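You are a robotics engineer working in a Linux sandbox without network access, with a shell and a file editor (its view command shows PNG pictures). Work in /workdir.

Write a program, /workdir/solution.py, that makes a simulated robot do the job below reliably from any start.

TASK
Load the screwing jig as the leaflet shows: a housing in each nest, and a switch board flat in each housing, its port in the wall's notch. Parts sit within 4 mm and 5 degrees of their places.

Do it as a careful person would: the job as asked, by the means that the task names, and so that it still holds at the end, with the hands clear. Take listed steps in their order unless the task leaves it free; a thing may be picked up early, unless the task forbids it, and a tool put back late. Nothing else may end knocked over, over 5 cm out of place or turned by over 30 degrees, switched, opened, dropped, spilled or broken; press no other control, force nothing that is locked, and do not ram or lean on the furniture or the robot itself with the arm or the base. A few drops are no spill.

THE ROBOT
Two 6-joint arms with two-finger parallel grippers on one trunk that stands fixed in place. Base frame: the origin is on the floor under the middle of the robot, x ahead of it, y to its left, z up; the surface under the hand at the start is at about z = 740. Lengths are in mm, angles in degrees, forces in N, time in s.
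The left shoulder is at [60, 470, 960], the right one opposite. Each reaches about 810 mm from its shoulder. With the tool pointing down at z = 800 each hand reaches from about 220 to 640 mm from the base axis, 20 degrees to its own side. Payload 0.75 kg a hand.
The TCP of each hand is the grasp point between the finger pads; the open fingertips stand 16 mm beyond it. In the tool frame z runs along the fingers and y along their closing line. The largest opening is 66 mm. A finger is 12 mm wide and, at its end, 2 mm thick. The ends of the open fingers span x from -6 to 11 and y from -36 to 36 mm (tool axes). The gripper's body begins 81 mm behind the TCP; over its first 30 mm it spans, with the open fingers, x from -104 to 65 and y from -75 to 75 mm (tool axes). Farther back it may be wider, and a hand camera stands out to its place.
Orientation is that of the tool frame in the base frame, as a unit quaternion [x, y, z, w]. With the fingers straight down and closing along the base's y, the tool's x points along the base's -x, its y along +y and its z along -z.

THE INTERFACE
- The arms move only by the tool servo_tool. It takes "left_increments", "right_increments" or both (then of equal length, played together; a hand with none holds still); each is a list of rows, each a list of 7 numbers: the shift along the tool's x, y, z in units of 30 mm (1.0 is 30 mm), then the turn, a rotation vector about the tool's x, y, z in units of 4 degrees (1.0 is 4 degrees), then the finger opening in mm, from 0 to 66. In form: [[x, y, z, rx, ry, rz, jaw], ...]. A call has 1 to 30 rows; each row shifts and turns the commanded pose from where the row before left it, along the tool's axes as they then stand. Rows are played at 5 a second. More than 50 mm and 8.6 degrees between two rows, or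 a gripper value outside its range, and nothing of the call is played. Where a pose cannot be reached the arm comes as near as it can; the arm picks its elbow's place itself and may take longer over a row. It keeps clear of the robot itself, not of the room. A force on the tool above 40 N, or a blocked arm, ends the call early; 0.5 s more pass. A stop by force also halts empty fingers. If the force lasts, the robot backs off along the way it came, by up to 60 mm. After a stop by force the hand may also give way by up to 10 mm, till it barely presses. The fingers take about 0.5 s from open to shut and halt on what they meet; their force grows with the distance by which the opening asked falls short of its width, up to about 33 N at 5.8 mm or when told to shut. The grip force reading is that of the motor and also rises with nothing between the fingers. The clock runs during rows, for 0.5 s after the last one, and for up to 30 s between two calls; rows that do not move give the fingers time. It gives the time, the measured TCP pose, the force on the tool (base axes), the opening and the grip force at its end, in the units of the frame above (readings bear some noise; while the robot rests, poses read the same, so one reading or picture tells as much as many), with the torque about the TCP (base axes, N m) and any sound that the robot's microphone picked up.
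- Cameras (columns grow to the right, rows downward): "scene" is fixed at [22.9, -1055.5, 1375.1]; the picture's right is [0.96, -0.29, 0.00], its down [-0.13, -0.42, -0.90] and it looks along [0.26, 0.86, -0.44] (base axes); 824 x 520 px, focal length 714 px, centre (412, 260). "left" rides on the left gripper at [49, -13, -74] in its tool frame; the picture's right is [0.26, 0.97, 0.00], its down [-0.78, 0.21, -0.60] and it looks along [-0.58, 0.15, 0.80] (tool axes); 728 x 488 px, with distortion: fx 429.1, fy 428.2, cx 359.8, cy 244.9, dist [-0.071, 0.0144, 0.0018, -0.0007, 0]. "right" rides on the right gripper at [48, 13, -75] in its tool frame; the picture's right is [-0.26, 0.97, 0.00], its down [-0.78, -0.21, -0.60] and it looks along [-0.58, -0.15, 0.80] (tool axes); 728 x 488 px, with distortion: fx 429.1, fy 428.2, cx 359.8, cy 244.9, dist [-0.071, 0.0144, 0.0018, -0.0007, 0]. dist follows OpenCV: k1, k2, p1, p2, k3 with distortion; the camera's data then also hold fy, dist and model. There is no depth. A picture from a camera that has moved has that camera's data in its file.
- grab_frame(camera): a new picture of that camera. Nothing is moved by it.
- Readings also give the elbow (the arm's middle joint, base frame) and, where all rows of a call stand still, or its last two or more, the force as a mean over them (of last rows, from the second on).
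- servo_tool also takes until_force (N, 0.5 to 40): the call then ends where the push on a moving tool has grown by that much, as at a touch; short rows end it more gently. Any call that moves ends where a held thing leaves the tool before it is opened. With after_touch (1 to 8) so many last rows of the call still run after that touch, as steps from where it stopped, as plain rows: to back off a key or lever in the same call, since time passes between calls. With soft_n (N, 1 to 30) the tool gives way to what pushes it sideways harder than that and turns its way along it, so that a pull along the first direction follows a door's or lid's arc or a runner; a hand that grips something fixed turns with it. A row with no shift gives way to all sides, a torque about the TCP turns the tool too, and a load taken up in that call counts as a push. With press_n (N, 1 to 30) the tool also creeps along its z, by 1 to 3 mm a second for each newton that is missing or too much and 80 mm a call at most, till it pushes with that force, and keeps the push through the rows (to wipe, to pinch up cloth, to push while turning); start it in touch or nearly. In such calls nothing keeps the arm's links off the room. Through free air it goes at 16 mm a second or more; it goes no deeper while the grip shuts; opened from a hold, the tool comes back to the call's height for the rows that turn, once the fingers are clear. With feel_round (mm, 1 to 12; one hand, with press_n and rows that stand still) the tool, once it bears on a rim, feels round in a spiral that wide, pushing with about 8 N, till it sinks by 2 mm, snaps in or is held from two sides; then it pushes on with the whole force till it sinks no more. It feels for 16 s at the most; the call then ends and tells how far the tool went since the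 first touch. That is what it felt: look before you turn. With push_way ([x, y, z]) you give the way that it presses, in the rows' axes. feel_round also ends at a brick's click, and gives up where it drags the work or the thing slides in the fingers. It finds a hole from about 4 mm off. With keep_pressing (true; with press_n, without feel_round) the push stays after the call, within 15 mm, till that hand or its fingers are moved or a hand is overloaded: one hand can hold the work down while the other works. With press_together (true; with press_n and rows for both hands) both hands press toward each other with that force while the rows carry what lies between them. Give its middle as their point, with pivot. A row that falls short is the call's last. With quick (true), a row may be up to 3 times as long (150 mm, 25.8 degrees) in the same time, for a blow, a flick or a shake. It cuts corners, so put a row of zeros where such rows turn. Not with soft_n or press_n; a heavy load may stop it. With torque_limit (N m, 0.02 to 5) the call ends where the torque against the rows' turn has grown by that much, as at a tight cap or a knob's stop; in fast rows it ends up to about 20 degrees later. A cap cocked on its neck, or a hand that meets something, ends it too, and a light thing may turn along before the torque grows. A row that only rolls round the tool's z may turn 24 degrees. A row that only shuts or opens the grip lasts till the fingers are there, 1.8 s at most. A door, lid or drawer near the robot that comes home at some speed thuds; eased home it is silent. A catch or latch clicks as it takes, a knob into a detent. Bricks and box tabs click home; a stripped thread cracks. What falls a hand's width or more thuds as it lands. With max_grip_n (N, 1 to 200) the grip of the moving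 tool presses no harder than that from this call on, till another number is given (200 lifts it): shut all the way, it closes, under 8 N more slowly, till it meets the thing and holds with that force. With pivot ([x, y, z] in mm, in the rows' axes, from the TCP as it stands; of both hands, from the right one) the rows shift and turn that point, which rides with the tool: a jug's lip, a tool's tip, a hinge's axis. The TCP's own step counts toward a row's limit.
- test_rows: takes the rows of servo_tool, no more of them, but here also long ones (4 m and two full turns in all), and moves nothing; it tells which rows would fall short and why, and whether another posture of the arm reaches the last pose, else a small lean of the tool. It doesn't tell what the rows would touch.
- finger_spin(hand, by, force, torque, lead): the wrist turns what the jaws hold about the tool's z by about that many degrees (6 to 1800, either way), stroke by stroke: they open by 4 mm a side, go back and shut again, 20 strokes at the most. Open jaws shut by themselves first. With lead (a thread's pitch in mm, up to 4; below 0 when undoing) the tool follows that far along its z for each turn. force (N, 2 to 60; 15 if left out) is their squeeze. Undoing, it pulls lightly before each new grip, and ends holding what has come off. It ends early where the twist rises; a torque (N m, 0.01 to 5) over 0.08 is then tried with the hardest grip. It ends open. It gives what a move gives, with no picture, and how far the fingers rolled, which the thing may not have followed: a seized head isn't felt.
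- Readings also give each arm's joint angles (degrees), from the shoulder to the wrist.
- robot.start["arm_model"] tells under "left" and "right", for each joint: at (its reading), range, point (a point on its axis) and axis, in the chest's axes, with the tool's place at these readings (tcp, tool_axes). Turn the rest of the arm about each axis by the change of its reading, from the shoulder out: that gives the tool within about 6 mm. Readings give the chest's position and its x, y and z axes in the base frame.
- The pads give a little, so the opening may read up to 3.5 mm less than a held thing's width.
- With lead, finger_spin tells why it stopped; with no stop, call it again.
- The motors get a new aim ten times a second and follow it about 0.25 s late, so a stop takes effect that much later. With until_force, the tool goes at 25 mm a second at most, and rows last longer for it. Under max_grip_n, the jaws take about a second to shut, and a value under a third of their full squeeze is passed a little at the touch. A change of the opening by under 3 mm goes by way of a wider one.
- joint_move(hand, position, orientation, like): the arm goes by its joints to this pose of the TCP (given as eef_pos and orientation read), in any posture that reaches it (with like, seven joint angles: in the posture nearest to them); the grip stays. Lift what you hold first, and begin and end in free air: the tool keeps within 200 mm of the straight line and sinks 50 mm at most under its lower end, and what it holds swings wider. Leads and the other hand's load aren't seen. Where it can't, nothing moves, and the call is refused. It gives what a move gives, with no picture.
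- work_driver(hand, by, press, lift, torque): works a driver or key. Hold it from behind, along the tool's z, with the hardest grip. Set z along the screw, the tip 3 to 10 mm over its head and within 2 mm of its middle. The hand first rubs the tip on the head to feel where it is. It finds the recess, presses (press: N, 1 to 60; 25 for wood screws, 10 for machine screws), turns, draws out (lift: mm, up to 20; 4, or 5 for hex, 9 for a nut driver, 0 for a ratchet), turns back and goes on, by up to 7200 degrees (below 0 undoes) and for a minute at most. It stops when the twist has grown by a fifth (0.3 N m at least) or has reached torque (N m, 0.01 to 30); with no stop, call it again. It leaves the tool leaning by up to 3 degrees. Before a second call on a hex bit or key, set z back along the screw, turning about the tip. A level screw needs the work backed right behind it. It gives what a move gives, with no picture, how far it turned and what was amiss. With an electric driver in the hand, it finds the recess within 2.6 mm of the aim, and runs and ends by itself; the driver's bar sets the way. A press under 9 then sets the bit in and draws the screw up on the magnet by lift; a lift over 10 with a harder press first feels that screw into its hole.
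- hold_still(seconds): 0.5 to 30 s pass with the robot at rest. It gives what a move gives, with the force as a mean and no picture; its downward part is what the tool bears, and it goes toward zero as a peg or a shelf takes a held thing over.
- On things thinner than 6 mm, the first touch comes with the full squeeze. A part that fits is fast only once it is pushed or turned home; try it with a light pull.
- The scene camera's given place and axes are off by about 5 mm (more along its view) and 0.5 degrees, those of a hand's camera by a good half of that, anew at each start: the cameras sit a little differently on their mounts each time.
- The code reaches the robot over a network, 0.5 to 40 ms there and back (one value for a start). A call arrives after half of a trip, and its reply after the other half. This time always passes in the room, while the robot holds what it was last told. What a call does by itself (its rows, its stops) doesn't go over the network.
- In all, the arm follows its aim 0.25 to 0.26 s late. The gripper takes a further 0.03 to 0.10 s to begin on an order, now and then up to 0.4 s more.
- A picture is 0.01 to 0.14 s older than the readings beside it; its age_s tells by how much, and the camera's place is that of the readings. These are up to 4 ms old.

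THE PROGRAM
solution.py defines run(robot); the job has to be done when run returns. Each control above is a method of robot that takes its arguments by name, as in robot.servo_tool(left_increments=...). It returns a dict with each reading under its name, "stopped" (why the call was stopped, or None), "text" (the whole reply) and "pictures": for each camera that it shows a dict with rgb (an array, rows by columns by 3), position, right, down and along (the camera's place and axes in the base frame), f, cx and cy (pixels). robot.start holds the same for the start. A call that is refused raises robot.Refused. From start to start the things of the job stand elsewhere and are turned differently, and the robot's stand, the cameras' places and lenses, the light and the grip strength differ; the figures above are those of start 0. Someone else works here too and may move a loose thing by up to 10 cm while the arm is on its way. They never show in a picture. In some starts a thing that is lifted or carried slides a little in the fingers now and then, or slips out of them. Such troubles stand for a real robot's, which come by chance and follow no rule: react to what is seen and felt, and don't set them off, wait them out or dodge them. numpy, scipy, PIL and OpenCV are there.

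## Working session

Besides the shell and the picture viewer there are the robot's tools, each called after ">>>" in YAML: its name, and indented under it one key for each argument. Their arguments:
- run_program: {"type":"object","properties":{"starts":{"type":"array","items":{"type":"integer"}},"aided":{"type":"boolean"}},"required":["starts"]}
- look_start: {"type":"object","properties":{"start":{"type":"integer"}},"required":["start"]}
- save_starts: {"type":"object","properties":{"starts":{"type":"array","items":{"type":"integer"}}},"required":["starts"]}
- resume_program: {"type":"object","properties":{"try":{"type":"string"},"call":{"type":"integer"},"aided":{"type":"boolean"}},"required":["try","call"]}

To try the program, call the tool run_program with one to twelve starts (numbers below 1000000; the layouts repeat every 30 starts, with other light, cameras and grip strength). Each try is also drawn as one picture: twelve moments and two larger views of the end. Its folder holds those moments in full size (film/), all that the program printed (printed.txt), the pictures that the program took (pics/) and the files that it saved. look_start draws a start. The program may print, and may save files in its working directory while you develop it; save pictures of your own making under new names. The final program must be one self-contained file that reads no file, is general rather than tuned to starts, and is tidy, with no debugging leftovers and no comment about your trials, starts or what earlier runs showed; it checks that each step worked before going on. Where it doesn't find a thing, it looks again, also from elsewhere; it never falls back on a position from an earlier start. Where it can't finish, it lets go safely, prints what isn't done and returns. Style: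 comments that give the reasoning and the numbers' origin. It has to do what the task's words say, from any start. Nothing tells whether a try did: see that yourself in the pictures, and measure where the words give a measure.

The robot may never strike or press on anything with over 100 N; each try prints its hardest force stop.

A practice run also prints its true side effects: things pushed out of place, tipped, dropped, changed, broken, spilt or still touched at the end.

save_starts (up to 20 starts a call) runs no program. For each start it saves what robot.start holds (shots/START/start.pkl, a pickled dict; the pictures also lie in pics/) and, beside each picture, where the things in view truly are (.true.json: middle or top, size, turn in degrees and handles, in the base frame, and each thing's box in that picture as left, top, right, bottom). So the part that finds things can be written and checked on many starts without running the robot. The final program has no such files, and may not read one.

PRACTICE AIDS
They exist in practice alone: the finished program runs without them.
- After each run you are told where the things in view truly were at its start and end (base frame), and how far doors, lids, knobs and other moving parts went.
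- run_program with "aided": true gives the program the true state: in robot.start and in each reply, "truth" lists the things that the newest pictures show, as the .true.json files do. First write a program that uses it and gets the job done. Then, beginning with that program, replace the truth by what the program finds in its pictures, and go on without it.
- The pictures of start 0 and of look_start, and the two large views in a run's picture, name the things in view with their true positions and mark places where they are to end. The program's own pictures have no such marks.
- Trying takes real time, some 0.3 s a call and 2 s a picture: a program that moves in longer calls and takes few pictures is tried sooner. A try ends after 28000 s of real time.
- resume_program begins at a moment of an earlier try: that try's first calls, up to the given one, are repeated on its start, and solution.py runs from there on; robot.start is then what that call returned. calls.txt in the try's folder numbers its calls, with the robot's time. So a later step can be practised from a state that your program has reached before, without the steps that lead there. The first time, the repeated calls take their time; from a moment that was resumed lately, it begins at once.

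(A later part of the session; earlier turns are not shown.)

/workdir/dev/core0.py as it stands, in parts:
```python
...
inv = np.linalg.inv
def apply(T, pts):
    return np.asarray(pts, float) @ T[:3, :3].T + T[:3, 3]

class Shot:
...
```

```bash
cd /workdir && for f in dev/debug.py dev/build.sh dev/lib.py dev/show.py dev/res.py dev/x1.py dev/crop.py dev/mont.py; do echo "### $f"; cat $f; done
```

```text
### dev/debug.py


# ---- dev only
import pickle as _pk, time as _tm, functools as _ft
np.set_printoptions(suppress=True, linewidth=220, precision=1)
_S = dict(n=0, call=0, shots=[], depth=0)
_NAME = {id(HOUSING): 'H', id(JIG): 'J', id(BOARD): 'B', id(LEAFLET): 'L'}
def _u(T): return np.r_[T[:3, 3], Rotation.from_matrix(T[:3, :3]).as_euler('ZYX', degrees=True)]
def _t(T): return np.r_[T[:3, 3], Rotation.from_matrix((T @ pose(pitch=180))[:3, :3]).as_euler('ZYX', degrees=True)]
def _f(v):
    if isinstance(v, np.ndarray): return str(_u(v) if v[2, 2] > 0 else _t(v)) if v.shape == (4, 4) else '' if v.size > 6 else str(v)
    if isinstance(v, Arm): return v.side
    if isinstance(v, Thing): return _NAME.get(id(v.model), '?') + _f(v.pose)
    if isinstance(v, Fit): return 'fit%s n%d %.2f sd%s' % (_f(v.pose), v.count, v.share, np.array2string(v.spread, precision=2) if v.spread is not None else '')
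    if isinstance(v, (list, tuple)): return '(' + ', '.join(map(_f, v)) + ')'
    if isinstance(v, Shot): return 'shot%d' % v.n
    if isinstance(v, float): return '%.2f' % v
    return '' if isinstance(v, (Model, Relief)) else str(v)
def _trace(cls, name, pre=True):
    if not hasattr(cls, name): return
    fn = getattr(cls, name)
    @_ft.wraps(fn)
    def w(self, *a, **k):
        ind = ' ' * _S['depth']
        if pre: print(ind + '>', name, *map(_f, a))
        _S['depth'] += 1
        try: r = fn(self, *a, **k)
        except Setback as e: print(ind + '!!', name, e); raise
        finally: _S['depth'] -= 1
        if r is not None or not pre: print(ind + '<', name, _f(r))
        return r
    setattr(cls, name, w)
class _Rob:
    def __init__(s, r): s.r = r; s.start = r.start; s.Refused = r.Refused
    def servo_tool(s, **k):
        r = s.r.servo_tool(**k); _S['call'] += 1; _S['last'] = r; return r
    def grab_frame(s, **k):
        r = s.r.grab_frame(**k); _S['call'] += 1; _S['pic'] = r; return r
    def __getattr__(s, n): return getattr(s.r, n)
_play = Arm.play
def _p(self, aims, **k):
    rec = dict(side=self.side, aim0=self.aim.copy(), read0=self.read.copy(), slack0=self.slack.copy(), aims=np.array(aims), J=self.big_joints()[0], jaw=self.jaw, w0=self.wrist(self.read))
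    try: _play(self, aims, **k)
    finally:
        rec.update(read=self.read.copy(), w=self.wrist(self.read), wa=self.wrist(self.aim), J1=self.big_joints()[0], goal=_S.pop('goal', None), q=_S['last'][self.side + '_joint angles'], F=_S['last'][self.side + '_force']); _S.setdefault('moves', []).append(rec)
        r = _S['last']
        print(' ' * _S['depth'] + '. c%d t%.0f %s rows%d' % (_S['call'], r['time'], self.side[0], len(aims)), _t(self.pose), 'lag', (self.aim - self.read)[:3, 3], 'F', r[self.side + '_force'], 'w', self.opening, r['stopped'] or '', r.get('sound') or '')
Arm.play = _p
_nudge = Arm.nudge
def _n_(self, goal, *a, **k):
    _S['goal'] = self.reading_for(goal); return _nudge(self, goal, *a, **k)
Arm.nudge = _n_
_shoot = Arm.shoot
def _sh(self):
    s = _shoot(self); _S['n'] += 1; s.n = _S['n']; pic = _S['pic']['pictures'][self.side]
    s.rec = dict(n=s.n, call=_S['call'], side=self.side, pic={k: v for k, v in pic.items() if k != 'rgb'}, tool=self.pose, read=self.read.copy(), mount=self.mount, opening=self.opening, fits=[], truth=_S['pic'].get('truth'))
    cv2.imwrite('s%03d.png' % s.n, pic['rgb'][..., ::-1]); _S['shots'].append(s.rec)
    print(' ' * _S['depth'] + '# shot', s.n, 'c%d' % _S['call'], self.side, 'askew', Rotation.from_matrix(self.askew).as_rotvec(degrees=True), 'sunk %.1f' % self.sunk)
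    return s
Arm.shoot = _sh
_track = Shot.track
def _tr(self, model, start, *a, **k):
    f = _track(self, model, start, *a, **k)
    if hasattr(self, 'rec') and id(model) in _NAME:
        self.rec['fits'].append((_NAME[id(model)], inv(self.camera) @ f.pose, f.count, f.share, inv(self.camera) @ start))
        if f.share > .45: print(' ' * _S['depth'] + '  ~', _NAME[id(model)], _f(f))
    return f
Shot.track = _tr
for _n in [n for n, v in vars(Job).items() if callable(v) and n not in 'views_round things nest candidates refind tiles on_jig seated grip_costs __init__ look'.split()]:
    if not getattr(getattr(Job, _n), 'quiet', 0): _trace(Job, _n, not _n.startswith('see'))
_trace(Arm, 'settle')
_run = run
def run(robot):
    import sys, io, traceback
    out = sys.stdout; sys.stdout = buf = io.StringIO()
    try: (experiment if 'experiment' in globals() else _run)(_Rob(robot))
    except Exception: print(traceback.format_exc())
    finally:
        sys.stdout = out; open('log.txt', 'w').write(buf.getvalue()); _pk.dump(_S['shots'], open('shots.pkl', 'wb')); _pk.dump(_S.get('moves'), open('moves.pkl', 'wb'))
        L = buf.getvalue().splitlines(); print('\n'.join([l[:150] for l in L if l.lstrip().startswith('!!')][-6:] + [l[:200] for l in L[-2:]]))
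### dev/build.sh
#!/bin/sh
# build.sh final | dev [experiment file]
cd /workdir
if [ "$1" = final ]; then cat src/*.py > solution.py; else cat src/*.py dev/debug.py $2 > solution.py; fi
python3 -c "exec(open('solution.py').read())"
### dev/lib.py
import sys,glob,pickle,json,time
sys.path.insert(0,'/workdir/dev')
exec(''.join(open(f).read() for f in sorted(glob.glob('/workdir/src/*.py'))))
np.set_printoptions(suppress=True,linewidth=200,precision=2)
def toolT(d,side):
    T=np.eye(4); T[:3,:3]=Rotation.from_quat(d[side+'_orientation']).as_matrix(); T[:3,3]=d[side+'_eef_pos']; return T
def camT(p):
    T=np.eye(4); T[:3,:3]=Rotation.from_matrix(np.c_[p['right'],p['down'],p['along']]).as_matrix(); T[:3,3]=p['position']; return T
def paint(sh,items,sc=1,crop=None,base=None):
    im=(np.nan_to_num(sh.image,nan=0) if base is None else base)[...,::-1].clip(0,255).astype(np.uint8); P=[]
    for m,T,*o in items:
        f=sh.edges(m,T,2,o[0] if o else ())
        if f is not None: P+=[(p,(255,0,0) if w<.3 else (0,255,255) if abs(d)<1 else (0,0,255)) for p,d,w in zip(f[1],f[3],f[4])]
    lo=np.zeros(2,int)
    if crop and P:
        uv=np.array([p for p,c in P]); lo=np.maximum(uv.min(0)-10,0).astype(int); hi=(uv.max(0)+10).astype(int); im=im[lo[1]:hi[1],lo[0]:hi[0]]; sc=crop/max(im.shape)
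    im=cv2.resize(np.ascontiguousarray(im),None,fx=sc,fy=sc,interpolation=cv2.INTER_CUBIC)
    for p,c in P:
        q=((p-lo+.5)*sc-.5)*8; cv2.circle(im,(int(q[0]),int(q[1])),8,c,-1,cv2.LINE_AA,3)
    return np.ascontiguousarray(im[::-1,::-1])
def sheet(T,nc,out='/tmp/m0.png'):
    H=max(t.shape[0] for t in T);W=max(t.shape[1] for t in T)
    O=np.zeros((H*((len(T)+nc-1)//nc),W*nc,3),np.uint8)
    for i,t in enumerate(T): O[i//nc*H:i//nc*H+t.shape[0],i%nc*W:i%nc*W+t.shape[1]]=t
    cv2.imwrite(out,O)
### dev/show.py
# show.py run ncol [-c size] [-r] shots...   overlays of the fits
from lib import *
run=glob.glob(f'/workdir/runs/{sys.argv[1]}*')[0]; nc=int(sys.argv[2]); a=sys.argv[3:]; crop=None; raw=False
if a[0]=='-c': crop=int(a[1]); a=a[2:]
if a[0]=='-r': raw=True; a=a[1:]
R={r['n']:r for r in pickle.load(open(run+'/shots.pkl','rb'))}; M=dict(H=HOUSING,J=JIG,B=BOARD,L=LEAFLET); O=[]
for n in map(int,a):
    r=R[n]; rgb=cv2.imread(run+'/s%03d.png'%n)[...,::-1]; sh=Shot({**r['pic'],'rgb':rgb},np.eye(4)); keep=sh.image.copy()
    for sd in (-1,1): sh.hide(apply(inv(r['mount']),np.vstack([finger_section(z,r['opening'],sd) for z in range(16,-65,-8)])))
    it=[(M[k],T) for k,T,c,s,_ in r['fits'] if s>.45 and not raw]
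    im=paint(sh,it,crop=crop,base=rgb); cv2.putText(im,str(n),(5,20),0,.7,(255,255,255),2); O.append(im)
sheet(O,nc)
### dev/res.py
_AM={'left': {'at': [59.61, 8.42, 0.0, 76.09, 0.03, 96.71, 59.38], 'range': [[-175.0, 175.0], [-104.0, 70.0], [0.0, 0.0], [2.0, 178.0], [-175.0, 175.0], [-105.0, 126.0], [-175.0, 175.0]], 'point': [[60.0, 470.0, -48.0], [60.0, 470.0, 0.0], [60.0, 470.0, 0.0], [112.0, 381.3, 288.1], [212.7, 209.6, 307.2], [263.1, 123.7, 316.8], [261.9, 125.6, 212.1]], 'axis': [[0.0, 0.0, -1.0], [0.8626, 0.5059, 0.0], [0.0, 0.0, 0.0], [0.8626, 0.5059, 0.0], [-0.5036, 0.8586, -0.0958], [0.8626, 0.5059, -0.0005], [0.0111, -0.018, 0.9998]], 'slides': [False, False, False, False, False, False, False], 'tcp': [260.9, 127.3, 117.1], 'tool_axes': [[-0.9999, 0.0031, 0.0104], [0.0033, 0.9998, 0.018], [-0.0103, 0.018, -0.9998]]}, 'right': {'at': [60.79, 18.02, 0.0, 68.03, 0.1, 95.18, 60.49], 'range': [[-175.0, 175.0], [-104.0, 70.0], [0.0, 0.0], [2.0, 178.0], [-175.0, 175.0], [-105.0, 126.0], [-175.0, 175.0]], 'point': [[60.0, -470.0, -48.1], [60.0, -470.0, 0.0], [60.0, -470.0, 0.0], [132.9, -339.6, 266.9], [230.3, -165.4, 280.6], [279.0, -78.4, 287.5], [277.8, -80.2, 182.8]], 'axis': [[0.0, 0.0, 1.0], [-0.8728, 0.4881, 0.0], [0.0, 0.0, 0.0], [-0.8728, 0.4881, 0.0], [0.4869, 0.8707, 0.0689], [-0.8729, 0.488, 0.0017], [-0.0119, -0.0179, -0.9998]], 'slides': [False, False, False, False, False, False, False], 'tcp': [276.7, -81.9, 87.8], 'tool_axes': [[-0.9999, -0.0044, 0.0112], [-0.0046, 0.9998, -0.0179], [-0.0111, -0.0179, -0.9998]]}}
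def resumed(robot):
    st=dict(robot.start); st['arm_model']=_AM
    if 'left_eef_pos' not in st or st['right_gripper_width']<60 or st['left_gripper_width']<60: print('note: fingers not open')
    st['pictures']={s:robot.r.grab_frame(camera=s)['pictures'][s] for s in ('left','right')}; robot.start=st
    return Job(robot)
def seeded(robot,x,y):
    job=resumed(robot); arm=job.right; arm.jaw=66
    arm.move(raised(arm.pose,60),hand_pose(x-90,y,950))
    job.jig=Thing(JIG,pose(x,y,750)); job.housings=[Thing(HOUSING,job.nest(k)) for k in range(3)]
    shot=arm.shoot()
    f=max((shot.track(JIG,T,others=[(HOUSING,T@n) for n in NESTS]) for T in shot.scan(JIG,np.array([x,y,750.]),40,np.arange(-8,9,2),2)),key=lambda f:f.share)
    job.jig=Thing(JIG,arm.level(f.pose,750)@f.pose); job.housings=[Thing(HOUSING,job.nest(k)) for k in range(3)]
    return job
### dev/x1.py
def experiment(robot):
    job=seeded(robot,375,-219); arm=job.right
    arm.move(hand_pose(*job.jig.pose[:2,3]+(10,-250),880,90)); shot,_=job.look(arm,np.zeros(3),0)
    c=apply(job.jig.pose,(-10,-210,4.6))
    for f in job.candidates(shot,BOARD,c,110,np.arange(0,360,10),5):
        if all(apart(f.pose,b.pose)>20 for b in job.boards): job.boards.append(Thing(BOARD,f.pose))
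    print(_f(job.boards))
    b=min(job.boards,key=lambda b:b.pose[0,3]); b.pose=pose(*b.pose[:3,3],heading(b.pose))
    G=hand_pose(-5.9,11,1.5,90); arm.jaw=14.5
    for h in (40,15,6,0):
        if h==40: arm.move(raised(b.pose@G,h+8))
        arm.settle(raised(b.pose@G,h),near=.8)
        shot=arm.shoot(); f=job.refind(shot,b,10); print('board',_f(f), 'in hand', f and untwist(inv(f.pose@G)@arm.pose))
        if f: b.pose=pose(*f.pose[:3,3],heading(f.pose))
    held=inv(arm.pose)@b.pose
    arm.grip(0); shot=arm.shoot(); f=job.refind(shot,b,10); print('board',_f(f), 'in hand', f and untwist(inv(f.pose@G)@arm.pose))
    arm.move(raised(arm.pose,25),step=8); held=job.see_held(arm,arm.shoot(),b,held)
    H=min(job.housings,key=lambda h:h.pose[1,3]); S=pose(-53.4,-1.43,34.1)
    job.travel(arm,raised(H.pose@S,40)@inv(held),b,box(-14,14,-19,16,-4,0))
    for h in (30,15,8):
        shot=arm.shoot(); held=job.see_held(arm,shot,b,held); f=job.refind(shot,H,20,[(BOARD,b.pose)]); print('H',_f(f), f and untwist(inv(f.pose@S)@b.pose))
        if f: H.pose=f.pose
        arm.settle(raised(H.pose@S,h)@inv(held),near=.8)
    shot=arm.shoot(); held=job.see_held(arm,shot,b,held); f=job.refind(shot,H,20,[(BOARD,b.pose)]); print('H',_f(f), f and untwist(inv(f.pose@S)@b.pose))
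### dev/crop.py
import sys, cv2, numpy as np
# crop.py out ncol scale file:x0,y0,w,h ...   (coordinates in the upright picture; ticks every 10 px)
out,nc,sc=sys.argv[1],int(sys.argv[2]),int(sys.argv[3]); T=[]
for a in sys.argv[4:]:
    f,b=a.split(':'); x,y,w,h=map(int,b.split(','))
    im=cv2.imread(f)
    if im.shape[:2]==(488,728): im=im[::-1,::-1]
    c=cv2.resize(np.ascontiguousarray(im[y:y+h,x:x+w]),None,fx=sc,fy=sc,interpolation=cv2.INTER_CUBIC)
    for u in range((x+19)//20*20,x+w,20):
        X=int((u-x+.5)*sc); cv2.line(c,(X,0),(X,6),(0,255,255),1); cv2.putText(c,str(u),(X-12,18),0,.35,(0,255,255),1)
    for v in range((y+19)//20*20,y+h,20):
        Y=int((v-y+.5)*sc); cv2.line(c,(0,Y),(6,Y),(0,255,255),1); cv2.putText(c,str(v),(8,Y+4),0,.35,(0,255,255),1)
    T.append(c)
H=max(t.shape[0] for t in T);W=max(t.shape[1] for t in T)
O=np.zeros((H*((len(T)+nc-1)//nc),W*nc,3),np.uint8)
for i,t in enumerate(T): O[i//nc*H:i//nc*H+t.shape[0],i%nc*W:i%nc*W+t.shape[1]]=t
cv2.imwrite(out,O)
### dev/mont.py
import sys
from PIL import Image
# mont.py out ncol files... (hand pictures are turned upright)
out,nc=sys.argv[1],int(sys.argv[2]); fs=sys.argv[3:]
ims=[Image.open(f).convert('RGB') for f in fs]
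ims=[i.rotate(180) if i.size==(728,488) else i for i in ims]
w=max(i.size[0] for i in ims);h=max(i.size[1] for i in ims)
W=Image.new('RGB',(w*nc,h*((len(ims)+nc-1)//nc)))
for i,im in enumerate(ims): W.paste(im,((i%nc)*w,(i//nc)*h))
W.save(out)
```

```bash
cd /workdir && ls runs/012_start2 runs/012_start2/* | head -60; grep -v '~' runs/012_start2/log.txt | cut -c1-170 | tail -40
```

```text
runs/012_start2/calls.txt
runs/012_start2/film.png
runs/012_start2/log.txt
runs/012_start2/moves.pkl
runs/012_start2/printed.txt
runs/012_start2/s001.png
runs/012_start2/s002.png
runs/012_start2/s003.png
runs/012_start2/s004.png
runs/012_start2/s005.png
runs/012_start2/s006.png
runs/012_start2/s007.png
runs/012_start2/s008.png
runs/012_start2/s009.png
runs/012_start2/s010.png
runs/012_start2/s011.png
runs/012_start2/s012.png
runs/012_start2/shots.pkl
runs/012_start2/solution.py

runs/012_start2:
calls.txt
film
film.png
log.txt
moves.pkl
pics
printed.txt
s001.png
s002.png
s003.png
s004.png
s005.png
s006.png
s007.png
s008.png
s009.png
s010.png
s011.png
s012.png
shots.pkl
solution.py

runs/012_start2/film:
00_300s.png
01_300s.png
02_300s.png
03_316s.png
04_316s.png
05_316s.png
06_316s.png
07_316s.png
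08_316s.png
09_331s.png
10_331s.png
11_331s.png

runs/012_start2/pics:
259_left.json
259_left.png
board fit[ 301.8 -429.9  752.8   -1.7    0.3   -0.9] n337 0.91 sd[0.04 0.07 0.19 0.42 0.4  0.12] in hand [ -0.8  -0.1 -16.5  -0.3  -0.7  -0.1]
> settle [ 296.3 -415.   776.3   88.3   -0.     0. ]
 . c14 t320 r rows3 [ 296.4 -414.2  776.1   88.1    0.     0.1] lag [ -6.5 -10.7  -8.2] F [1.0, 1.4, 2.9] w 14.7  
< settle False
# shot 5 c15 right askew [-0.4 -1.5  0. ] sunk 5.3
board fit[ 301.8 -429.9  752.8   -1.7    0.    -0.9] n312 0.93 sd[0.04 0.07 0.17 0.4  0.37 0.12] in hand [-0.5 -0.1 -6.  -0.  -0.9  0.2]
> settle [ 296.3 -415.   770.3   88.3   -0.     0. ]
 . c16 t321 r rows2 [ 296.7 -414.6  770.    88.3   -0.2   -0.3] lag [ -6.9 -11.1  -7.9] F [1.3, 2.1, 3.9] w 14.7  
< settle True
# shot 6 c17 right askew [-0.4 -1.5  0. ] sunk 5.3
board fit[ 301.8 -429.9  752.3   -1.6    0.    -0.8] n296 0.92 sd[0.04 0.07 0.16 0.38 0.36 0.13] in hand [-0.2 -0.4 -0.4  0.4 -1.   0.1]
. c18 t322 r rows2 [ 296.4 -414.8  769.5   88.3   -0.2   -0.3] lag [ -6.6 -10.9  -7.4] F [-0.8, 1.5, 4.7] w 9.0  
# shot 7 c19 right askew [-0.4 -1.5  0. ] sunk 5.3
board fit[ 301.7 -429.9  752.4   -1.6   -0.2   -0.7] n268 0.92 sd[0.05 0.07 0.17 0.41 0.39 0.14] in hand [-0.  -0.3  0.2  0.2 -1.   0.1]
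. c20 t324 r rows5 [ 294.8 -408.5  797.1   87.9   -1.8   -0.2] lag [ 1.6 -6.3 -2.6] F [-1.1, -1.0, -5.8] w 9.0  
# shot 8 c21 right askew [-0.4 -1.5  0. ] sunk 5.3
< see_held [15.  -5.6 16.9 90.  -0.1  0.9]
> travel right [ 358.9 -302.3  841.3   88.5   -0.9    0.1] B[ 299.9 -423.2  779.7   -2.1   -0.3    0.9] 
 . c22 t326 r rows10 [ 359.7 -299.8  849.9   88.4   -2.4   -0.8] lag [-0.8 -2.5 -8.6] F [-6.6, -5.3, 0.5] w 9.0  
# shot 9 c23 right askew [-0.4 -1.5  0. ] sunk 5.3
< see_held [15.1 -5.6 16.9 90.  -0.   1.1]
H fit[ 419.1 -319.5  747.2   -1.1   -0.2   -0.9] n206 0.84 sd[0.07 0.22 0.1  0.34 0.11 0.07] [-0.3  4.3 51.4  2.1 -0.6 -0.6]
> settle [ 360.2 -304.3  828.    89.    -0.2   -0.2]
 . c24 t328 r rows4 [ 361.5 -303.   829.3   88.9   -0.5   -0.3] lag [ -6.1  -5.9 -12.6] F [1.5, -0.2, 3.5] w 9.0  
< settle False
# shot 10 c25 right askew [-0.4 -1.5  0. ] sunk 5.3
< see_held [15.1 -5.6 16.9 90.   0.1  1. ]
H fit[ 419.5 -319.3  746.9   -1.1   -0.4   -0.8] n221 0.76 sd[0.05 0.13 0.08 0.23 0.1  0.06] [ 1.2  0.7 31.6  0.2  0.2  0. ]
> settle [ 360.5 -304.1  812.6   88.9   -0.3   -0.5]
 . c26 t329 r rows4 [ 360.3 -303.   811.8   88.9   -0.2   -0.4] lag [ -5.9  -7.  -11.8] F [1.1, -0.1, 3.4] w 9.0  
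< settle False
# shot 11 c27 right askew [-0.4 -1.5  0. ] sunk 5.3
< see_held [15.1 -5.6 16.9 90.  -0.1  1.1]
H fit[ 419.3 -319.1  746.5   -1.1   -0.4   -0.5] n199 0.69 sd[0.04 0.12 0.09 0.2  0.08 0.06] [ 0.1  0.8 14.7 -0.4 -0.1 -0. ]
> settle [ 360.3 -304.1  805.2   88.9   -0.6   -0.3]
 . c28 t331 r rows2 [ 360.3 -304.8  806.2   88.6   -0.2   -0.2] lag [ -4.5  -8.8 -12.8] F [0.8, 1.6, 3.2] w 9.0  
< settle False
# shot 12 c29 right askew [-0.4 -1.5  0. ] sunk 5.3
< see_held [15.1 -5.6 16.9 90.  -0.1  1.1]
H None None
```

View /workdir/start0/pics/000_scene.png

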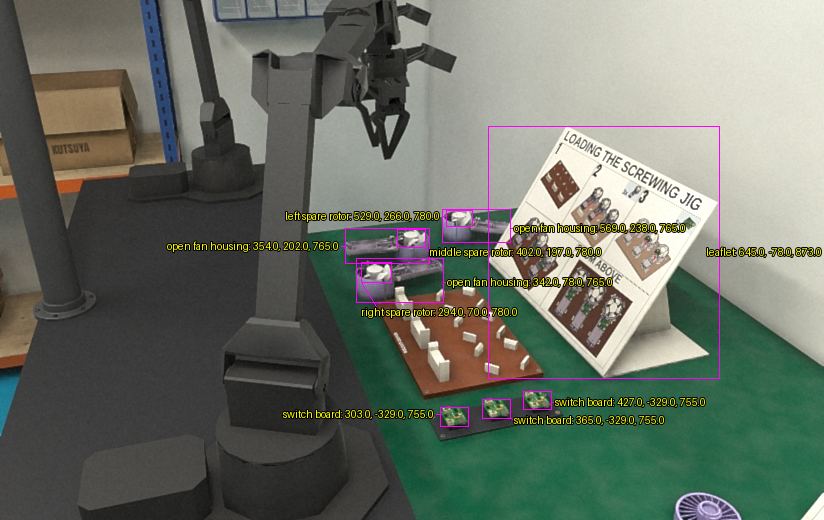

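```bash
cd /workdir && python3 dev/show.py 012 2 -r 9 10 11 12
```

```text
(no output)
```

View /tmp/m0.png

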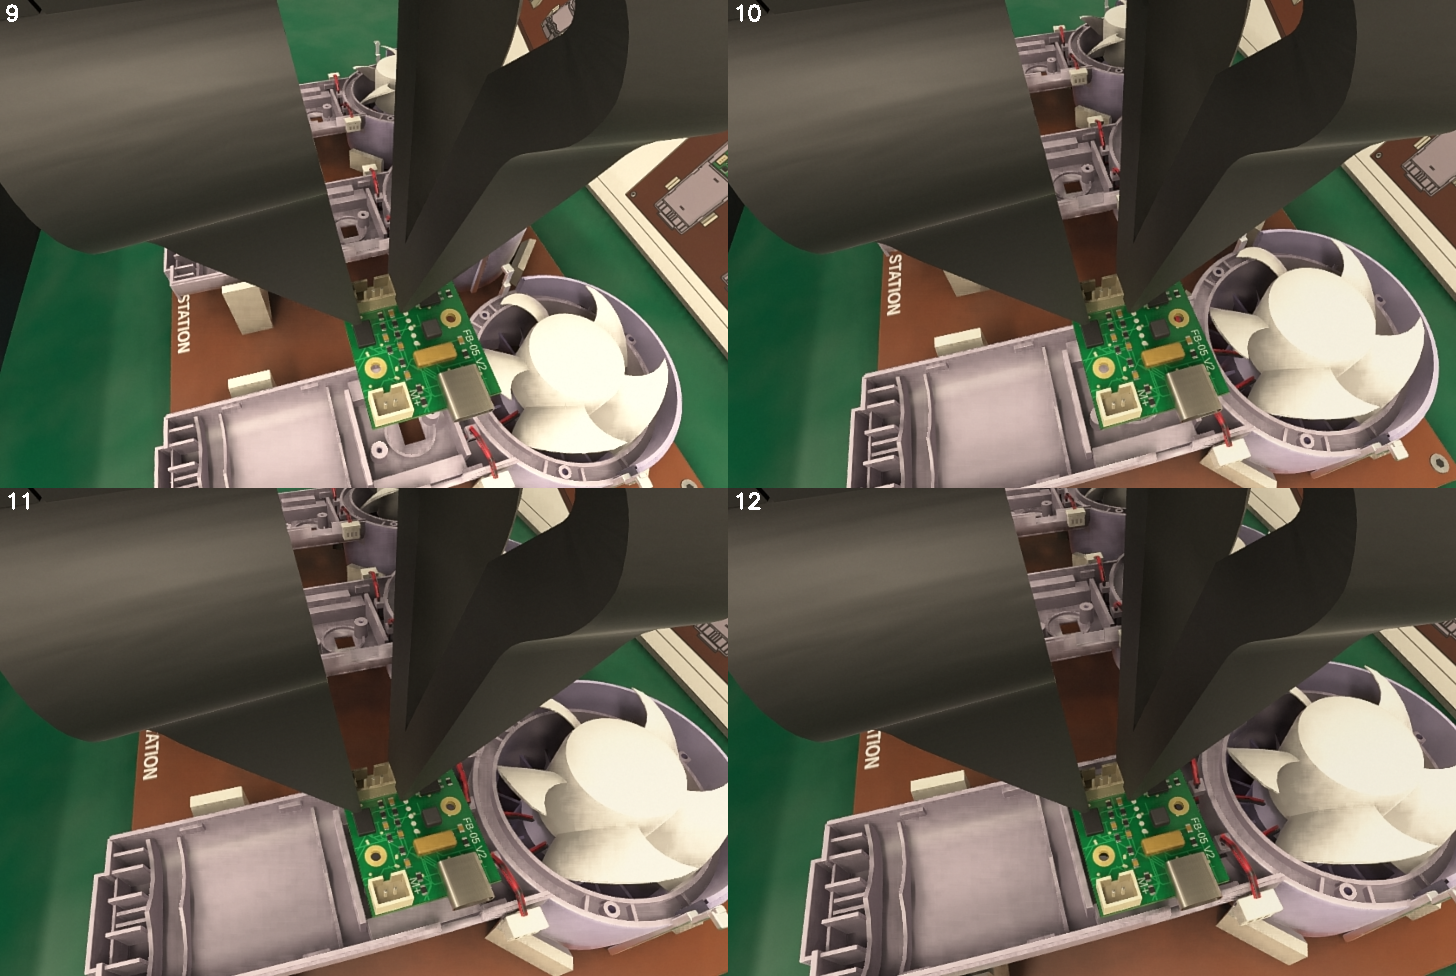

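```bash
cd /workdir && cat dev/fit.py dev/models0.py dev/fit1.py; python3 dev/show.py 012 1 -c 1400 10
```

```text
import sys; sys.path.insert(0,'/workdir/dev')
import pickle, json
from models0 import *
from scipy.optimize import least_squares
def fingermask(sh):
    dark=(cv2.GaussianBlur(sh.rgb,(0,0),1.5).max(2)<100)&(np.ptp(cv2.GaussianBlur(sh.rgb,(0,0),1.5),axis=2)<16)
    n,lab,st,_=cv2.connectedComponentsWithStats(cv2.morphologyEx(dark.astype(np.uint8),cv2.MORPH_OPEN,np.ones((7,7))))
    m=np.isin(lab,[i for i in range(1,n) if (lab[-1]==i).any() and st[i,4]>8000])
    sh.free=1-cv2.dilate(m.astype(np.float32),np.ones((9,9))); sh.free[:3]=0;sh.free[-3:]=0;sh.free[:,:3]=0;sh.free[:,-3:]=0
def draw(sh,model,T,sc=3,reach=2,others=(),size=None,show=None):
    m=match(sh,model,T,reach,others)
    if m is None: return np.zeros((100,100,3),np.uint8)
    idx,uv,n,off,w=m
    lo=np.maximum(uv.min(0)-10,0).astype(int); hi=np.minimum(uv.max(0)+10,sh.rgb.shape[1::-1]).astype(int)
    if size: sc=size/max(hi-lo)
    im=cv2.resize(np.ascontiguousarray(sh.rgb[lo[1]:hi[1],lo[0]:hi[0],::-1]).astype(np.uint8),None,fx=sc,fy=sc,interpolation=cv2.INTER_CUBIC)
    for p,o,ww in zip(uv,off,w):
        q=((p-lo+.5)*sc-.5)*8
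        cv2.circle(im,(int(q[0]),int(q[1])),10,(255,0,0) if ww<.3 else (0,255,255) if abs(o)<1 else (0,0,255),-1,cv2.LINE_AA,3)
    return np.ascontiguousarray(im[::-1,::-1])
def sheet(T,nc,out='/tmp/m0.png'):
    H=max(t.shape[0] for t in T);W=max(t.shape[1] for t in T)
    O=np.zeros((H*((len(T)+nc-1)//nc),W*nc,3),np.uint8)
    for i,t in enumerate(T): O[i//nc*H:i//nc*H+t.shape[0],i%nc*W:i%nc*W+t.shape[1]]=t
    cv2.imwrite(out,O)
def jointfit(build,par,shots,Ts,fixed=(),reaches=(6,4,3,3,2,2),psig=1.5,others=None):
    names=[k for k in par if k not in fixed]; p0=np.array([par[k] for k in names],float); par=dict(par); Ts=list(Ts)
    for reach in reaches:
        model=build(par); V0=model.V
        dV=[(build({**par,k:par[k]+.01},True).V-V0)*100 for k in names]
        rows=[];offs=[];ws=[];n=len(names);N=n+6*len(Ts)
        for i,(sh,T) in enumerate(zip(shots,Ts)):
            m=match(sh,model,T,reach,others[i] if others else ())
            if m is None: continue
            idx,uv,nn,off,w=m; P=model.P[idx]; J=np.zeros((len(idx),N),np.float32)
            for j,e in enumerate(np.eye(6)): J[:,n+6*i+j]=((sh.project(apply(T@twist(.01*e),P))-uv)*nn).sum(1)*100
            f=model.frac[idx]
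            for j,d in enumerate(dV):
                dP=d[model.a[idx]]*(1-f)+d[model.b[idx]]*f
                J[:,j]=((sh.project(apply(T,P+.01*dP))-uv)*nn).sum(1)*100
            rows.append(J);offs.append(off);ws.append(w)
        J=np.vstack(rows);off=np.concatenate(offs);w0=np.concatenate(ws)
        pr=np.r_[np.full(n,4/psig**2),np.full(N-n,.02)]; gone=np.r_[np.array([par[k] for k in names])-p0,np.zeros(N-n)]
        x=np.zeros(N)
        for sc in np.geomspace(reach,max(.7,reach/4),5):
            w=w0/(1+((off-J@x)/sc)**2)**2
            A=(J.T*w)@J+np.diag(pr); x=np.linalg.solve(A,(J.T*w)@off-pr*gone)
        for j,k in enumerate(names): par[k]=float(par[k]+x[j])
        Ts=[T@twist(x[n+6*i:n+6*i+6]) for i,T in enumerate(Ts)]
        r=off-J@x; print('reach',reach,'inl',((abs(r)<1)&(w0>.3)).mean().round(3),'med',np.median(abs(r[w0>.3])).round(3))
    sd=np.sqrt(np.diag(np.linalg.inv(A)))
    print({k:round(v,2) for k,v in par.items()}); print('weak:',[k for j,k in enumerate(names) if sd[j]>.25])
    return par,Ts
def camT(c):
    T=np.eye(4);T[:3,:3]=c[0];T[:3,3]=c[1];return inv(T)
from core0 import *
LILAC=(0,-0.7,1); LIGHT=(0.33,0.34,0.33); DARK=(-0.33,-0.34,-0.33); CREAM=(0,0.5,0.5); BROWN=(1,-1,0); PCB=(-0.7,1,-0.3); RED=(1,0,0); CHIP=(0,-1,0); BEIGE=(1,0,-0.3); GREY=(0.5,-0.7,0.2)
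HP=dict(R=35,Rb=34.2,zb=5,R0=31,zt=38,zr=43,W=20,Wb=19.5,zl=30,zf=26.5,Wf=16,xe=-125.3,xt=-128.5,yt=11.4,ztab=36.5,n0=-53.2,n1=-43.3,zn=33.3,hub=14.3,zh=50,
  xrf=-38.6,xrr=-68.8,zrib=35,bx0=-43.8,by0=1.5,bx1=-63.5,by1=-5.2,zboss=32,rb=2.5,rh=0.9,sx=-14.7,sy=27.1,zs=37.2,Rn=34.3,Ri=29,zi=37,
  plx0=-38,plx1=-31,ply0=22,ply1=27,plz0=32,plz1=38,prx0=-39,prx1=-31,pry0=-26.5,pry1=-22,prz0=32,prz1=38)
def housing(p,lazy=False):
    p=type('P',(),p); m=Model(2.0,lazy)
    m.solid(np.r_[ring(0,0,p.zt,p.R,48),ring(0,0,p.zb,p.Rb,48),ring(0,0,0,p.R0,48)],LILAC)
    m.solid(np.r_[ring(0,0,p.zr,p.R,25,-90,90),ring(0,0,p.zt-2,p.R-.05,25,-90,90)],LILAC)
    m.solid(np.r_[box(p.xe,-25,-p.W,p.W,p.zl,31.5),box(p.xe,-25,-p.Wf,p.Wf,p.zf,p.zl)[:4]],LILAC)
    m.solid(box(p.xe,-28,p.W-1.4,p.W,31,p.zt),LILAC)
    m.solid(box(p.xe,p.n0,-p.W,-p.W+1.4,31,p.zt),LILAC)
    m.solid(box(p.n1,-28,-p.W,-p.W+1.4,31,p.zt),LILAC)
    m.solid(box(p.n0-1,p.n1+1,-p.W,-p.W+1.4,31,p.zn),LILAC)
    m.solid(box(p.xe,p.xe+1.4,-p.W,p.W,31,p.zt),LILAC)
    m.solid(box(p.xt,p.xe+1,-p.yt,p.yt,34,p.ztab),LILAC)
    m.solid(box(p.plx0,p.plx1,p.ply0,p.ply1,p.plz0,p.plz1),CREAM)
    m.solid(box(p.prx0,p.prx1,p.pry0,p.pry1,p.prz0,p.prz1),CREAM)
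    m.solid(np.r_[ring(0,0,p.zh,p.hub,24),ring(0,0,38,p.hub,24)],LIGHT,False)
    m.mark(ring(0,0,p.zh,p.hub,32),LIGHT)
    m.mark([(p.xrf,-14,p.zrib),(p.xrf,13.5,p.zrib)],LIGHT,1.2,False)
    m.mark([(p.xrr,-14,p.zrib),(p.xrr,13.5,p.zrib)],LIGHT,1.2,False)
    for x,y in ((p.bx0,p.by0),(p.bx1,p.by1)):
        m.mark(ring(x,y,p.zboss,p.rb,10),LIGHT); m.mark(ring(x,y,p.zboss,p.rh,8),DARK)
    m.mark(ring(0,0,p.zt,p.Rn,12,150,210),LIGHT,1.2,False)
    return m.done()
JP=dict(X=94,Y=140,t=10,pitch=90,cx=46,r0=35.6,r1=39.6,L=9,h0=10,h1=14,rt=38.6,s0=-62,s1=-48,so=28,si=20.6,st=25,sz=26,e0=31,e1=35,sx=88,sy=134,sr=3.5)
def jig(p,lazy=False):
    p=type('P',(),p); m=Model(3.0,lazy)
    m.solid(box(-p.X,p.X,-p.Y,p.Y,-p.t,0),BROWN)
    for y in (-p.pitch,0,p.pitch):
        post=np.array([(r,s,z) for s in (-p.L,p.L) for r,z in ((p.r0,0),(p.r1,0),(p.r1,p.h1),(p.rt,p.h1),(p.r0,p.h0))])
        for a in (45,135,225,315): m.solid(apply(pose((p.cx,y,0),a),post),CREAM)
        m.solid(box(p.s0,p.s1,y-p.so,y+p.so,0,p.sz),CREAM)
        for s in (-1,1):
            m.solid(np.array([(x,y+s*v,z) for x in (p.s0,p.s1) for v,z in ((p.si,p.sz-1),(p.so,p.sz-1),(p.so,p.e1),(p.st,p.e1),(p.si,p.e0))]),CREAM)
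    for sx in (-1,1):
        for sy in (-1,1): m.mark(ring(sx*p.sx,sy*p.sy,0.3,p.sr,8),CREAM)
    return m.done()
BP=dict(X=13.7,Y=15.7,t=1.2,h0x=9.8,h0y=3.0,h1x=-9.8,h1y=-3.9,ro=2.3,ri=1.0,lx0=-10.8,lx1=-1,ly0=9.3,ly1=15.2,zs=5,rx0=-13,rx1=-5.4,ry0=-15.6,ry1=-9.8,
  ux0=0.5,ux1=9.5,uy0=-19,uy1=-11.2,uz=3.2,ub=1.0,ox0=-1.7,ox1=7.3,oy0=-6.5,oy1=-3.4,oz=2.2,c0x0=3,c0x1=8.5,c0y0=6.5,c0y1=13.5,c0z=1.5,c1x0=1.5,c1x1=5.3,c1y0=-1.2,c1y1=2.7,c1z=1.5,c2x0=-12.5,c2x1=-8.5,c2y0=0.5,c2y1=6.5,c2z=1)
def board(p,lazy=False):
    p=type('P',(),p); m=Model(1.0,lazy)
    m.solid(box(-p.X,p.X,-p.Y,p.Y,-p.t,0),PCB)
    m.solid(box(p.lx0,p.lx1,p.ly0,p.ly1,0,p.zs),BEIGE)
    m.solid(box(p.rx0,p.rx1,p.ry0,p.ry1,0,p.zs),BEIGE)
    m.solid(np.r_[box(p.ux0,p.ux1,p.uy0,p.uy1,p.ub,p.uz-p.ub),box(p.ux0+p.ub,p.ux1-p.ub,p.uy0,p.uy1,0,p.uz)],RED)
    m.solid(box(p.ox0,p.ox1,p.oy0,p.oy1,0,p.oz),(1,0,-1))
    m.solid(box(p.c0x0,p.c0x1,p.c0y0,p.c0y1,0,p.c0z),GREY)
    m.solid(box(p.c1x0,p.c1x1,p.c1y0,p.c1y1,0,p.c1z),GREY)
    m.solid(box(p.c2x0,p.c2x1,p.c2y0,p.c2y1,0,p.c2z),GREY)
    for x,y in ((p.h0x,p.h0y),(p.h1x,p.h1y)):
        m.mark(ring(x,y,0.02,p.ro,14),RED); m.mark(ring(x,y,0.02,p.ri,8),DARK)
    return m.done()
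from fit import *
L=pickle.load(open('/workdir/runs/005_start2/log.pkl','rb'))
S=[Shot(l['pic']) for l in L]
for s in S: fingermask(s)
which=sys.argv[1]
build,par,f,views,fixed=dict(h=(housing,HP,'h_cams',range(15),('zt','xe')),j=(jig,JP,'j_cams',range(26,38),('pitch',)),b=(board,BP,'b_cams',range(15,26),('Y',)))[which]
C=pickle.load(open(f+'.pkl','rb')); Ts={v:camT(c) for v,c in C.items()}
if which=='h': Ts={v:T@pose((0,0,0),-1) for v,T in Ts.items()}
model=build(par)
for v in views:
    if v not in Ts:
        u=min(C,key=lambda u:abs(u-v)); T=inv(S[v].cam)@S[u].cam@Ts[u]
        cands=[track(S[v],model,T@pose((dx,dy,0)),(16,12,8,5,3,2)) for dx in (-5,0,5) for dy in (-5,0,5)]
    else: cands=[track(S[v],model,Ts[v],(5,3,2))]
    Ts[v],q,n=max(cands,key=lambda c:c[1]); print(v,round(q,2),n,end='; ')
par,TT=jointfit(build,par,[S[v] for v in views],[Ts[v] for v in views],fixed)
model=build(par)
for v,T in zip(views,TT):
    T,q,n=track(S[v],model,T,(2,2)); W=S[v].cam@T; print(v,round(q,2),n,untwist(W).round(1))
pickle.dump((par,dict(zip(views,TT))),open(which+'_fit.pkl','wb'))
sheet([draw(S[v],model,T,size=520) for v,T in list(zip(views,TT))[:12:2]],3)
```

View /tmp/m0.png

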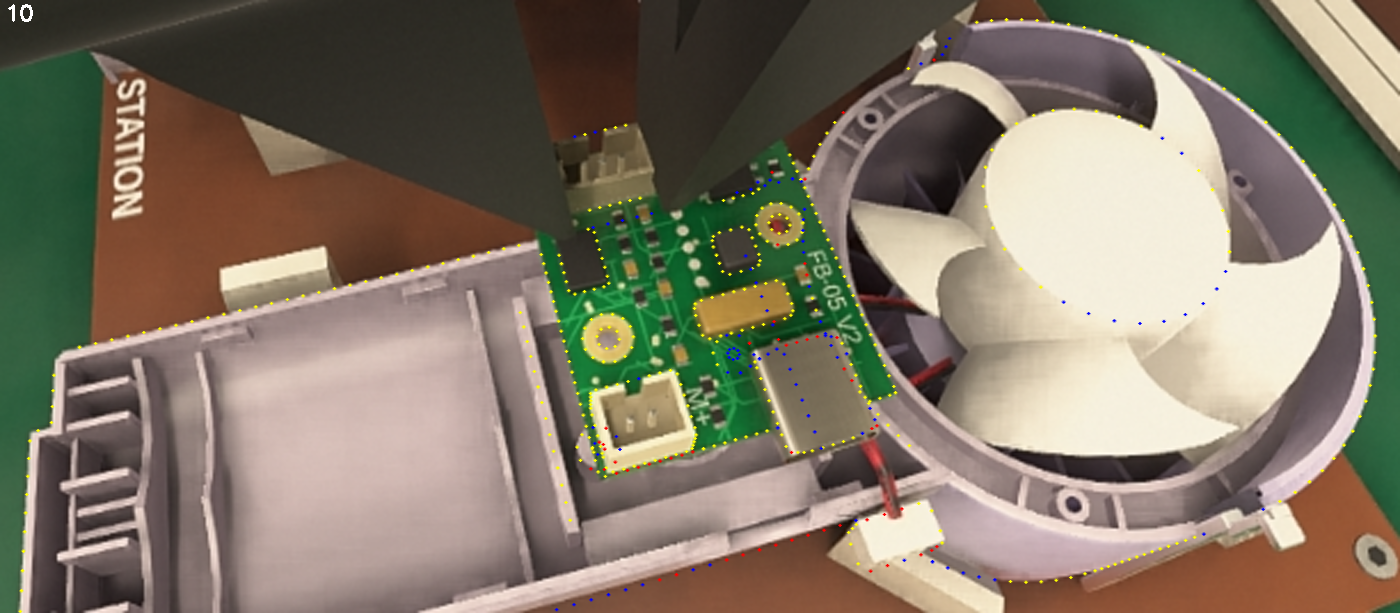

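```bash
cd /workdir/dev && cat core0.py | head -120; cat > rect.py <<'EOF'
from fit import *
L=pickle.load(open('/workdir/runs/005_start2/log.pkl','rb'))
par,Ts=pickle.load(open('h_fit.pkl','rb'))
for v,T in Ts.items():
    s=Shot(L[v]['pic']); print(v, apply(inv(T),s.cam[:3,3]).round(0))
EOF
python3 rect.py
```

```text
import cv2
import numpy as np
from scipy.spatial import ConvexHull
from scipy.spatial.transform import Rotation

def pose(xyz=(0, 0, 0), yaw=0.0, pitch=0.0, roll=0.0):
    T = np.eye(4)
    T[:3, :3] = Rotation.from_euler("ZYX", [yaw, pitch, roll], degrees=True).as_matrix()
    T[:3, 3] = xyz
    return T
def twist(v):
    T = np.eye(4)
    T[:3, :3] = Rotation.from_rotvec(v[3:], degrees=True).as_matrix()
    T[:3, 3] = v[:3]
    return T
def untwist(T):
    return np.r_[T[:3, 3], Rotation.from_matrix(T[:3, :3]).as_rotvec(degrees=True)]
inv = np.linalg.inv
def apply(T, pts):
    return np.asarray(pts, float) @ T[:3, :3].T + T[:3, 3]

class Shot:
    def __init__(self, pic):
        self.rgb = pic["rgb"].astype(np.float32)
        self.soft = cv2.GaussianBlur(self.rgb, (0, 0), 0.7)
        self.f = np.array([pic["f"], pic.get("fy", pic["f"])])
        self.c = np.array([pic["cx"], pic["cy"]])
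        self.dist = np.array(pic.get("dist", np.zeros(5)), float)
        self.cam = np.eye(4)
        self.cam[:3, :3] = Rotation.from_matrix(np.c_[pic["right"], pic["down"], pic["along"]]).as_matrix()
        self.cam[:3, 3] = pic["position"]
        self.free = np.ones(self.rgb.shape[:2], np.float32)
    def project(self, pts):
        z = np.maximum(pts[..., 2], 5.0)
        x, y = pts[..., 0] / z, pts[..., 1] / z
        k1, k2, p1, p2, k3 = self.dist
        r2 = np.minimum(x * x + y * y, 2.0)
        k = 1 + r2 * (k1 + r2 * (k2 + r2 * k3))
        u = x * k + 2 * p1 * x * y + p2 * (r2 + 2 * x * x)
        v = y * k + 2 * p2 * x * y + p1 * (r2 + 2 * y * y)
        return np.stack([u, v], -1) * self.f + self.c
def sample(img, uv):
    uv = np.clip(uv, -50, 2000).astype(np.float32)
    return cv2.remap(img, uv[..., 0], uv[..., 1], cv2.INTER_LINEAR)

def box(x0, x1, y0, y1, z0, z1):
    return np.array([(x, y, z) for z in (z0, z1) for x, y in ((x0, y0), (x1, y0), (x1, y1), (x0, y1))], float)
def ring(x, y, z, r, n=16, a0=0, a1=None):
    a = np.radians(np.linspace(a0, a0 + 360, n, endpoint=False) if a1 is None else np.linspace(a0, a1, n))
    return np.c_[x + r * np.cos(a), y + r * np.sin(a), np.full(n, float(z))]

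class Model:
    def __init__(self, spacing, lazy=False):
        self.spacing, self.lazy = spacing, lazy
        self.V, self.rows, self.hulls = np.zeros((0, 3)), [], []
    def _add(self, pts):
        k = len(self.V); self.V = np.r_[self.V, pts]; return k
    def solid(self, pts, tone, draw=True):
        k = self._add(pts)
        if self.lazy: return
        hull = ConvexHull(pts)
        self.hulls.append((np.unique(hull.equations.round(5), axis=0), tone))
        for i, tri in enumerate(hull.simplices if draw else []):
            for corner, j in enumerate(hull.neighbors[i]):
                n1, n2 = hull.equations[i, :3], hull.equations[j, :3]
                if j > i and n1 @ n2 < 0.9999:
                    a, b = np.delete(tri, corner)
                    self.rows.append((k + a, k + b, n1, n2, pts.mean(0), tone, 0.0, len(self.hulls) - 1))
    def mark(self, pts, tone, width=0.0, closed=True, facing=(0,0,1)):
        pts = np.asarray(pts, float)
        k = self._add(pts)
        if self.lazy: return
        n = np.array(facing, float)
        for a in range(len(pts) - (not closed)):
            b = (a + 1) % len(pts)
            left = pts[a] + np.cross(n, pts[b] - pts[a])
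            self.rows.append((k + a, k + b, n, n, left, tone, width, -1))
    def done(self):
        if self.lazy: return self
        a, b, n1, n2, inner, tone, width, owner = (np.array(c) for c in zip(*self.rows))
        length = np.linalg.norm(self.V[b] - self.V[a], axis=1)
        count = np.maximum(1, np.round(length / self.spacing)).astype(int)
        e = np.repeat(np.arange(len(a)), count)
        f = np.concatenate([(np.arange(n) + 0.5) / n for n in count])[:, None]
        self.a, self.b, self.frac, self.edge = a[e], b[e], f, e
        self.P = self.V[a[e]] * (1 - f) + self.V[b[e]] * f
        self.T = ((self.V[b] - self.V[a]) / length[:, None])[e]
        self.n1, self.n2, self.inner, self.tone, self.width, self.owner = n1[e], n2[e], inner[e], tone[e], width[e], owner[e]
        return self
    def crossings(self, eye, pts):
        for planes, tone in self.hulls:
            h = planes[:, :3] @ eye + planes[:, 3] - 0.1
            d = (pts - eye) @ planes[:, :3].T
            t = -h / np.where(np.abs(d) < 1e-9, 1e-9, d)
            enter = np.where(d < 0, t, 0).max(1)
            leave = np.where(d >= 0, t, 1e9).min(1)
            yield np.where(enter < leave, enter, np.inf), tone
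    def visible(self, eye):
        sight = eye - self.P
        dist = np.linalg.norm(sight, axis=1)
        c1, c2 = (self.n1 * sight).sum(1) / dist, (self.n2 * sight).sum(1) / dist
        idx = np.flatnonzero(np.where(self.owner < 0, c1 > 0.2, c1 * c2 < 0))
        keep = np.ones(len(idx), bool)
        for k, (enter, tone) in enumerate(self.crossings(eye, self.P[idx])):
            hidden = enter < 1 - 0.8 / dist[idx]
            merged = np.isfinite(enter) & (self.owner[idx] >= 0) & (self.tone[idx] == tone).all(1)
            keep &= ~(hidden | merged) | (self.owner[idx] == k)
        return idx[keep]

def match(shot, model, T, reach, others=()):
    """T: model -> camera. Returns idx, uv, normals, offsets, weights."""
    eye = inv(T)[:3, 3]
    idx = model.visible(eye)
    Q = apply(T, model.P[idx])
    keep = Q[:, 2] > 20
    for other, To in others:
        for enter, _ in other.crossings(inv(To)[:3, 3], apply(inv(To), Q)):
            keep &= enter > 0.995
    uv = shot.project(Q)
    keep &= sample(shot.free, uv[None])[0] > 0.99
0 [ -25.  459. -669.]
1 [ -16.  450. -672.]
2 [ 202.  422. -627.]
3 [ 385.  389. -514.]
4 [ 571.  -64. -487.]
5 [ 396. -501. -462.]
6 [ 386. -613. -267.]
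7 [ 392. -303. -615.]
8 [ -29. -688. -463.]
9 [-328. -564. -539.]
10 [ 376. -516. -448.]
11 [ 393.  346. -509.]
12 [ -38.  564. -535.]
13 [-493.  382. -535.]
14 [-486.  500. -395.]
```

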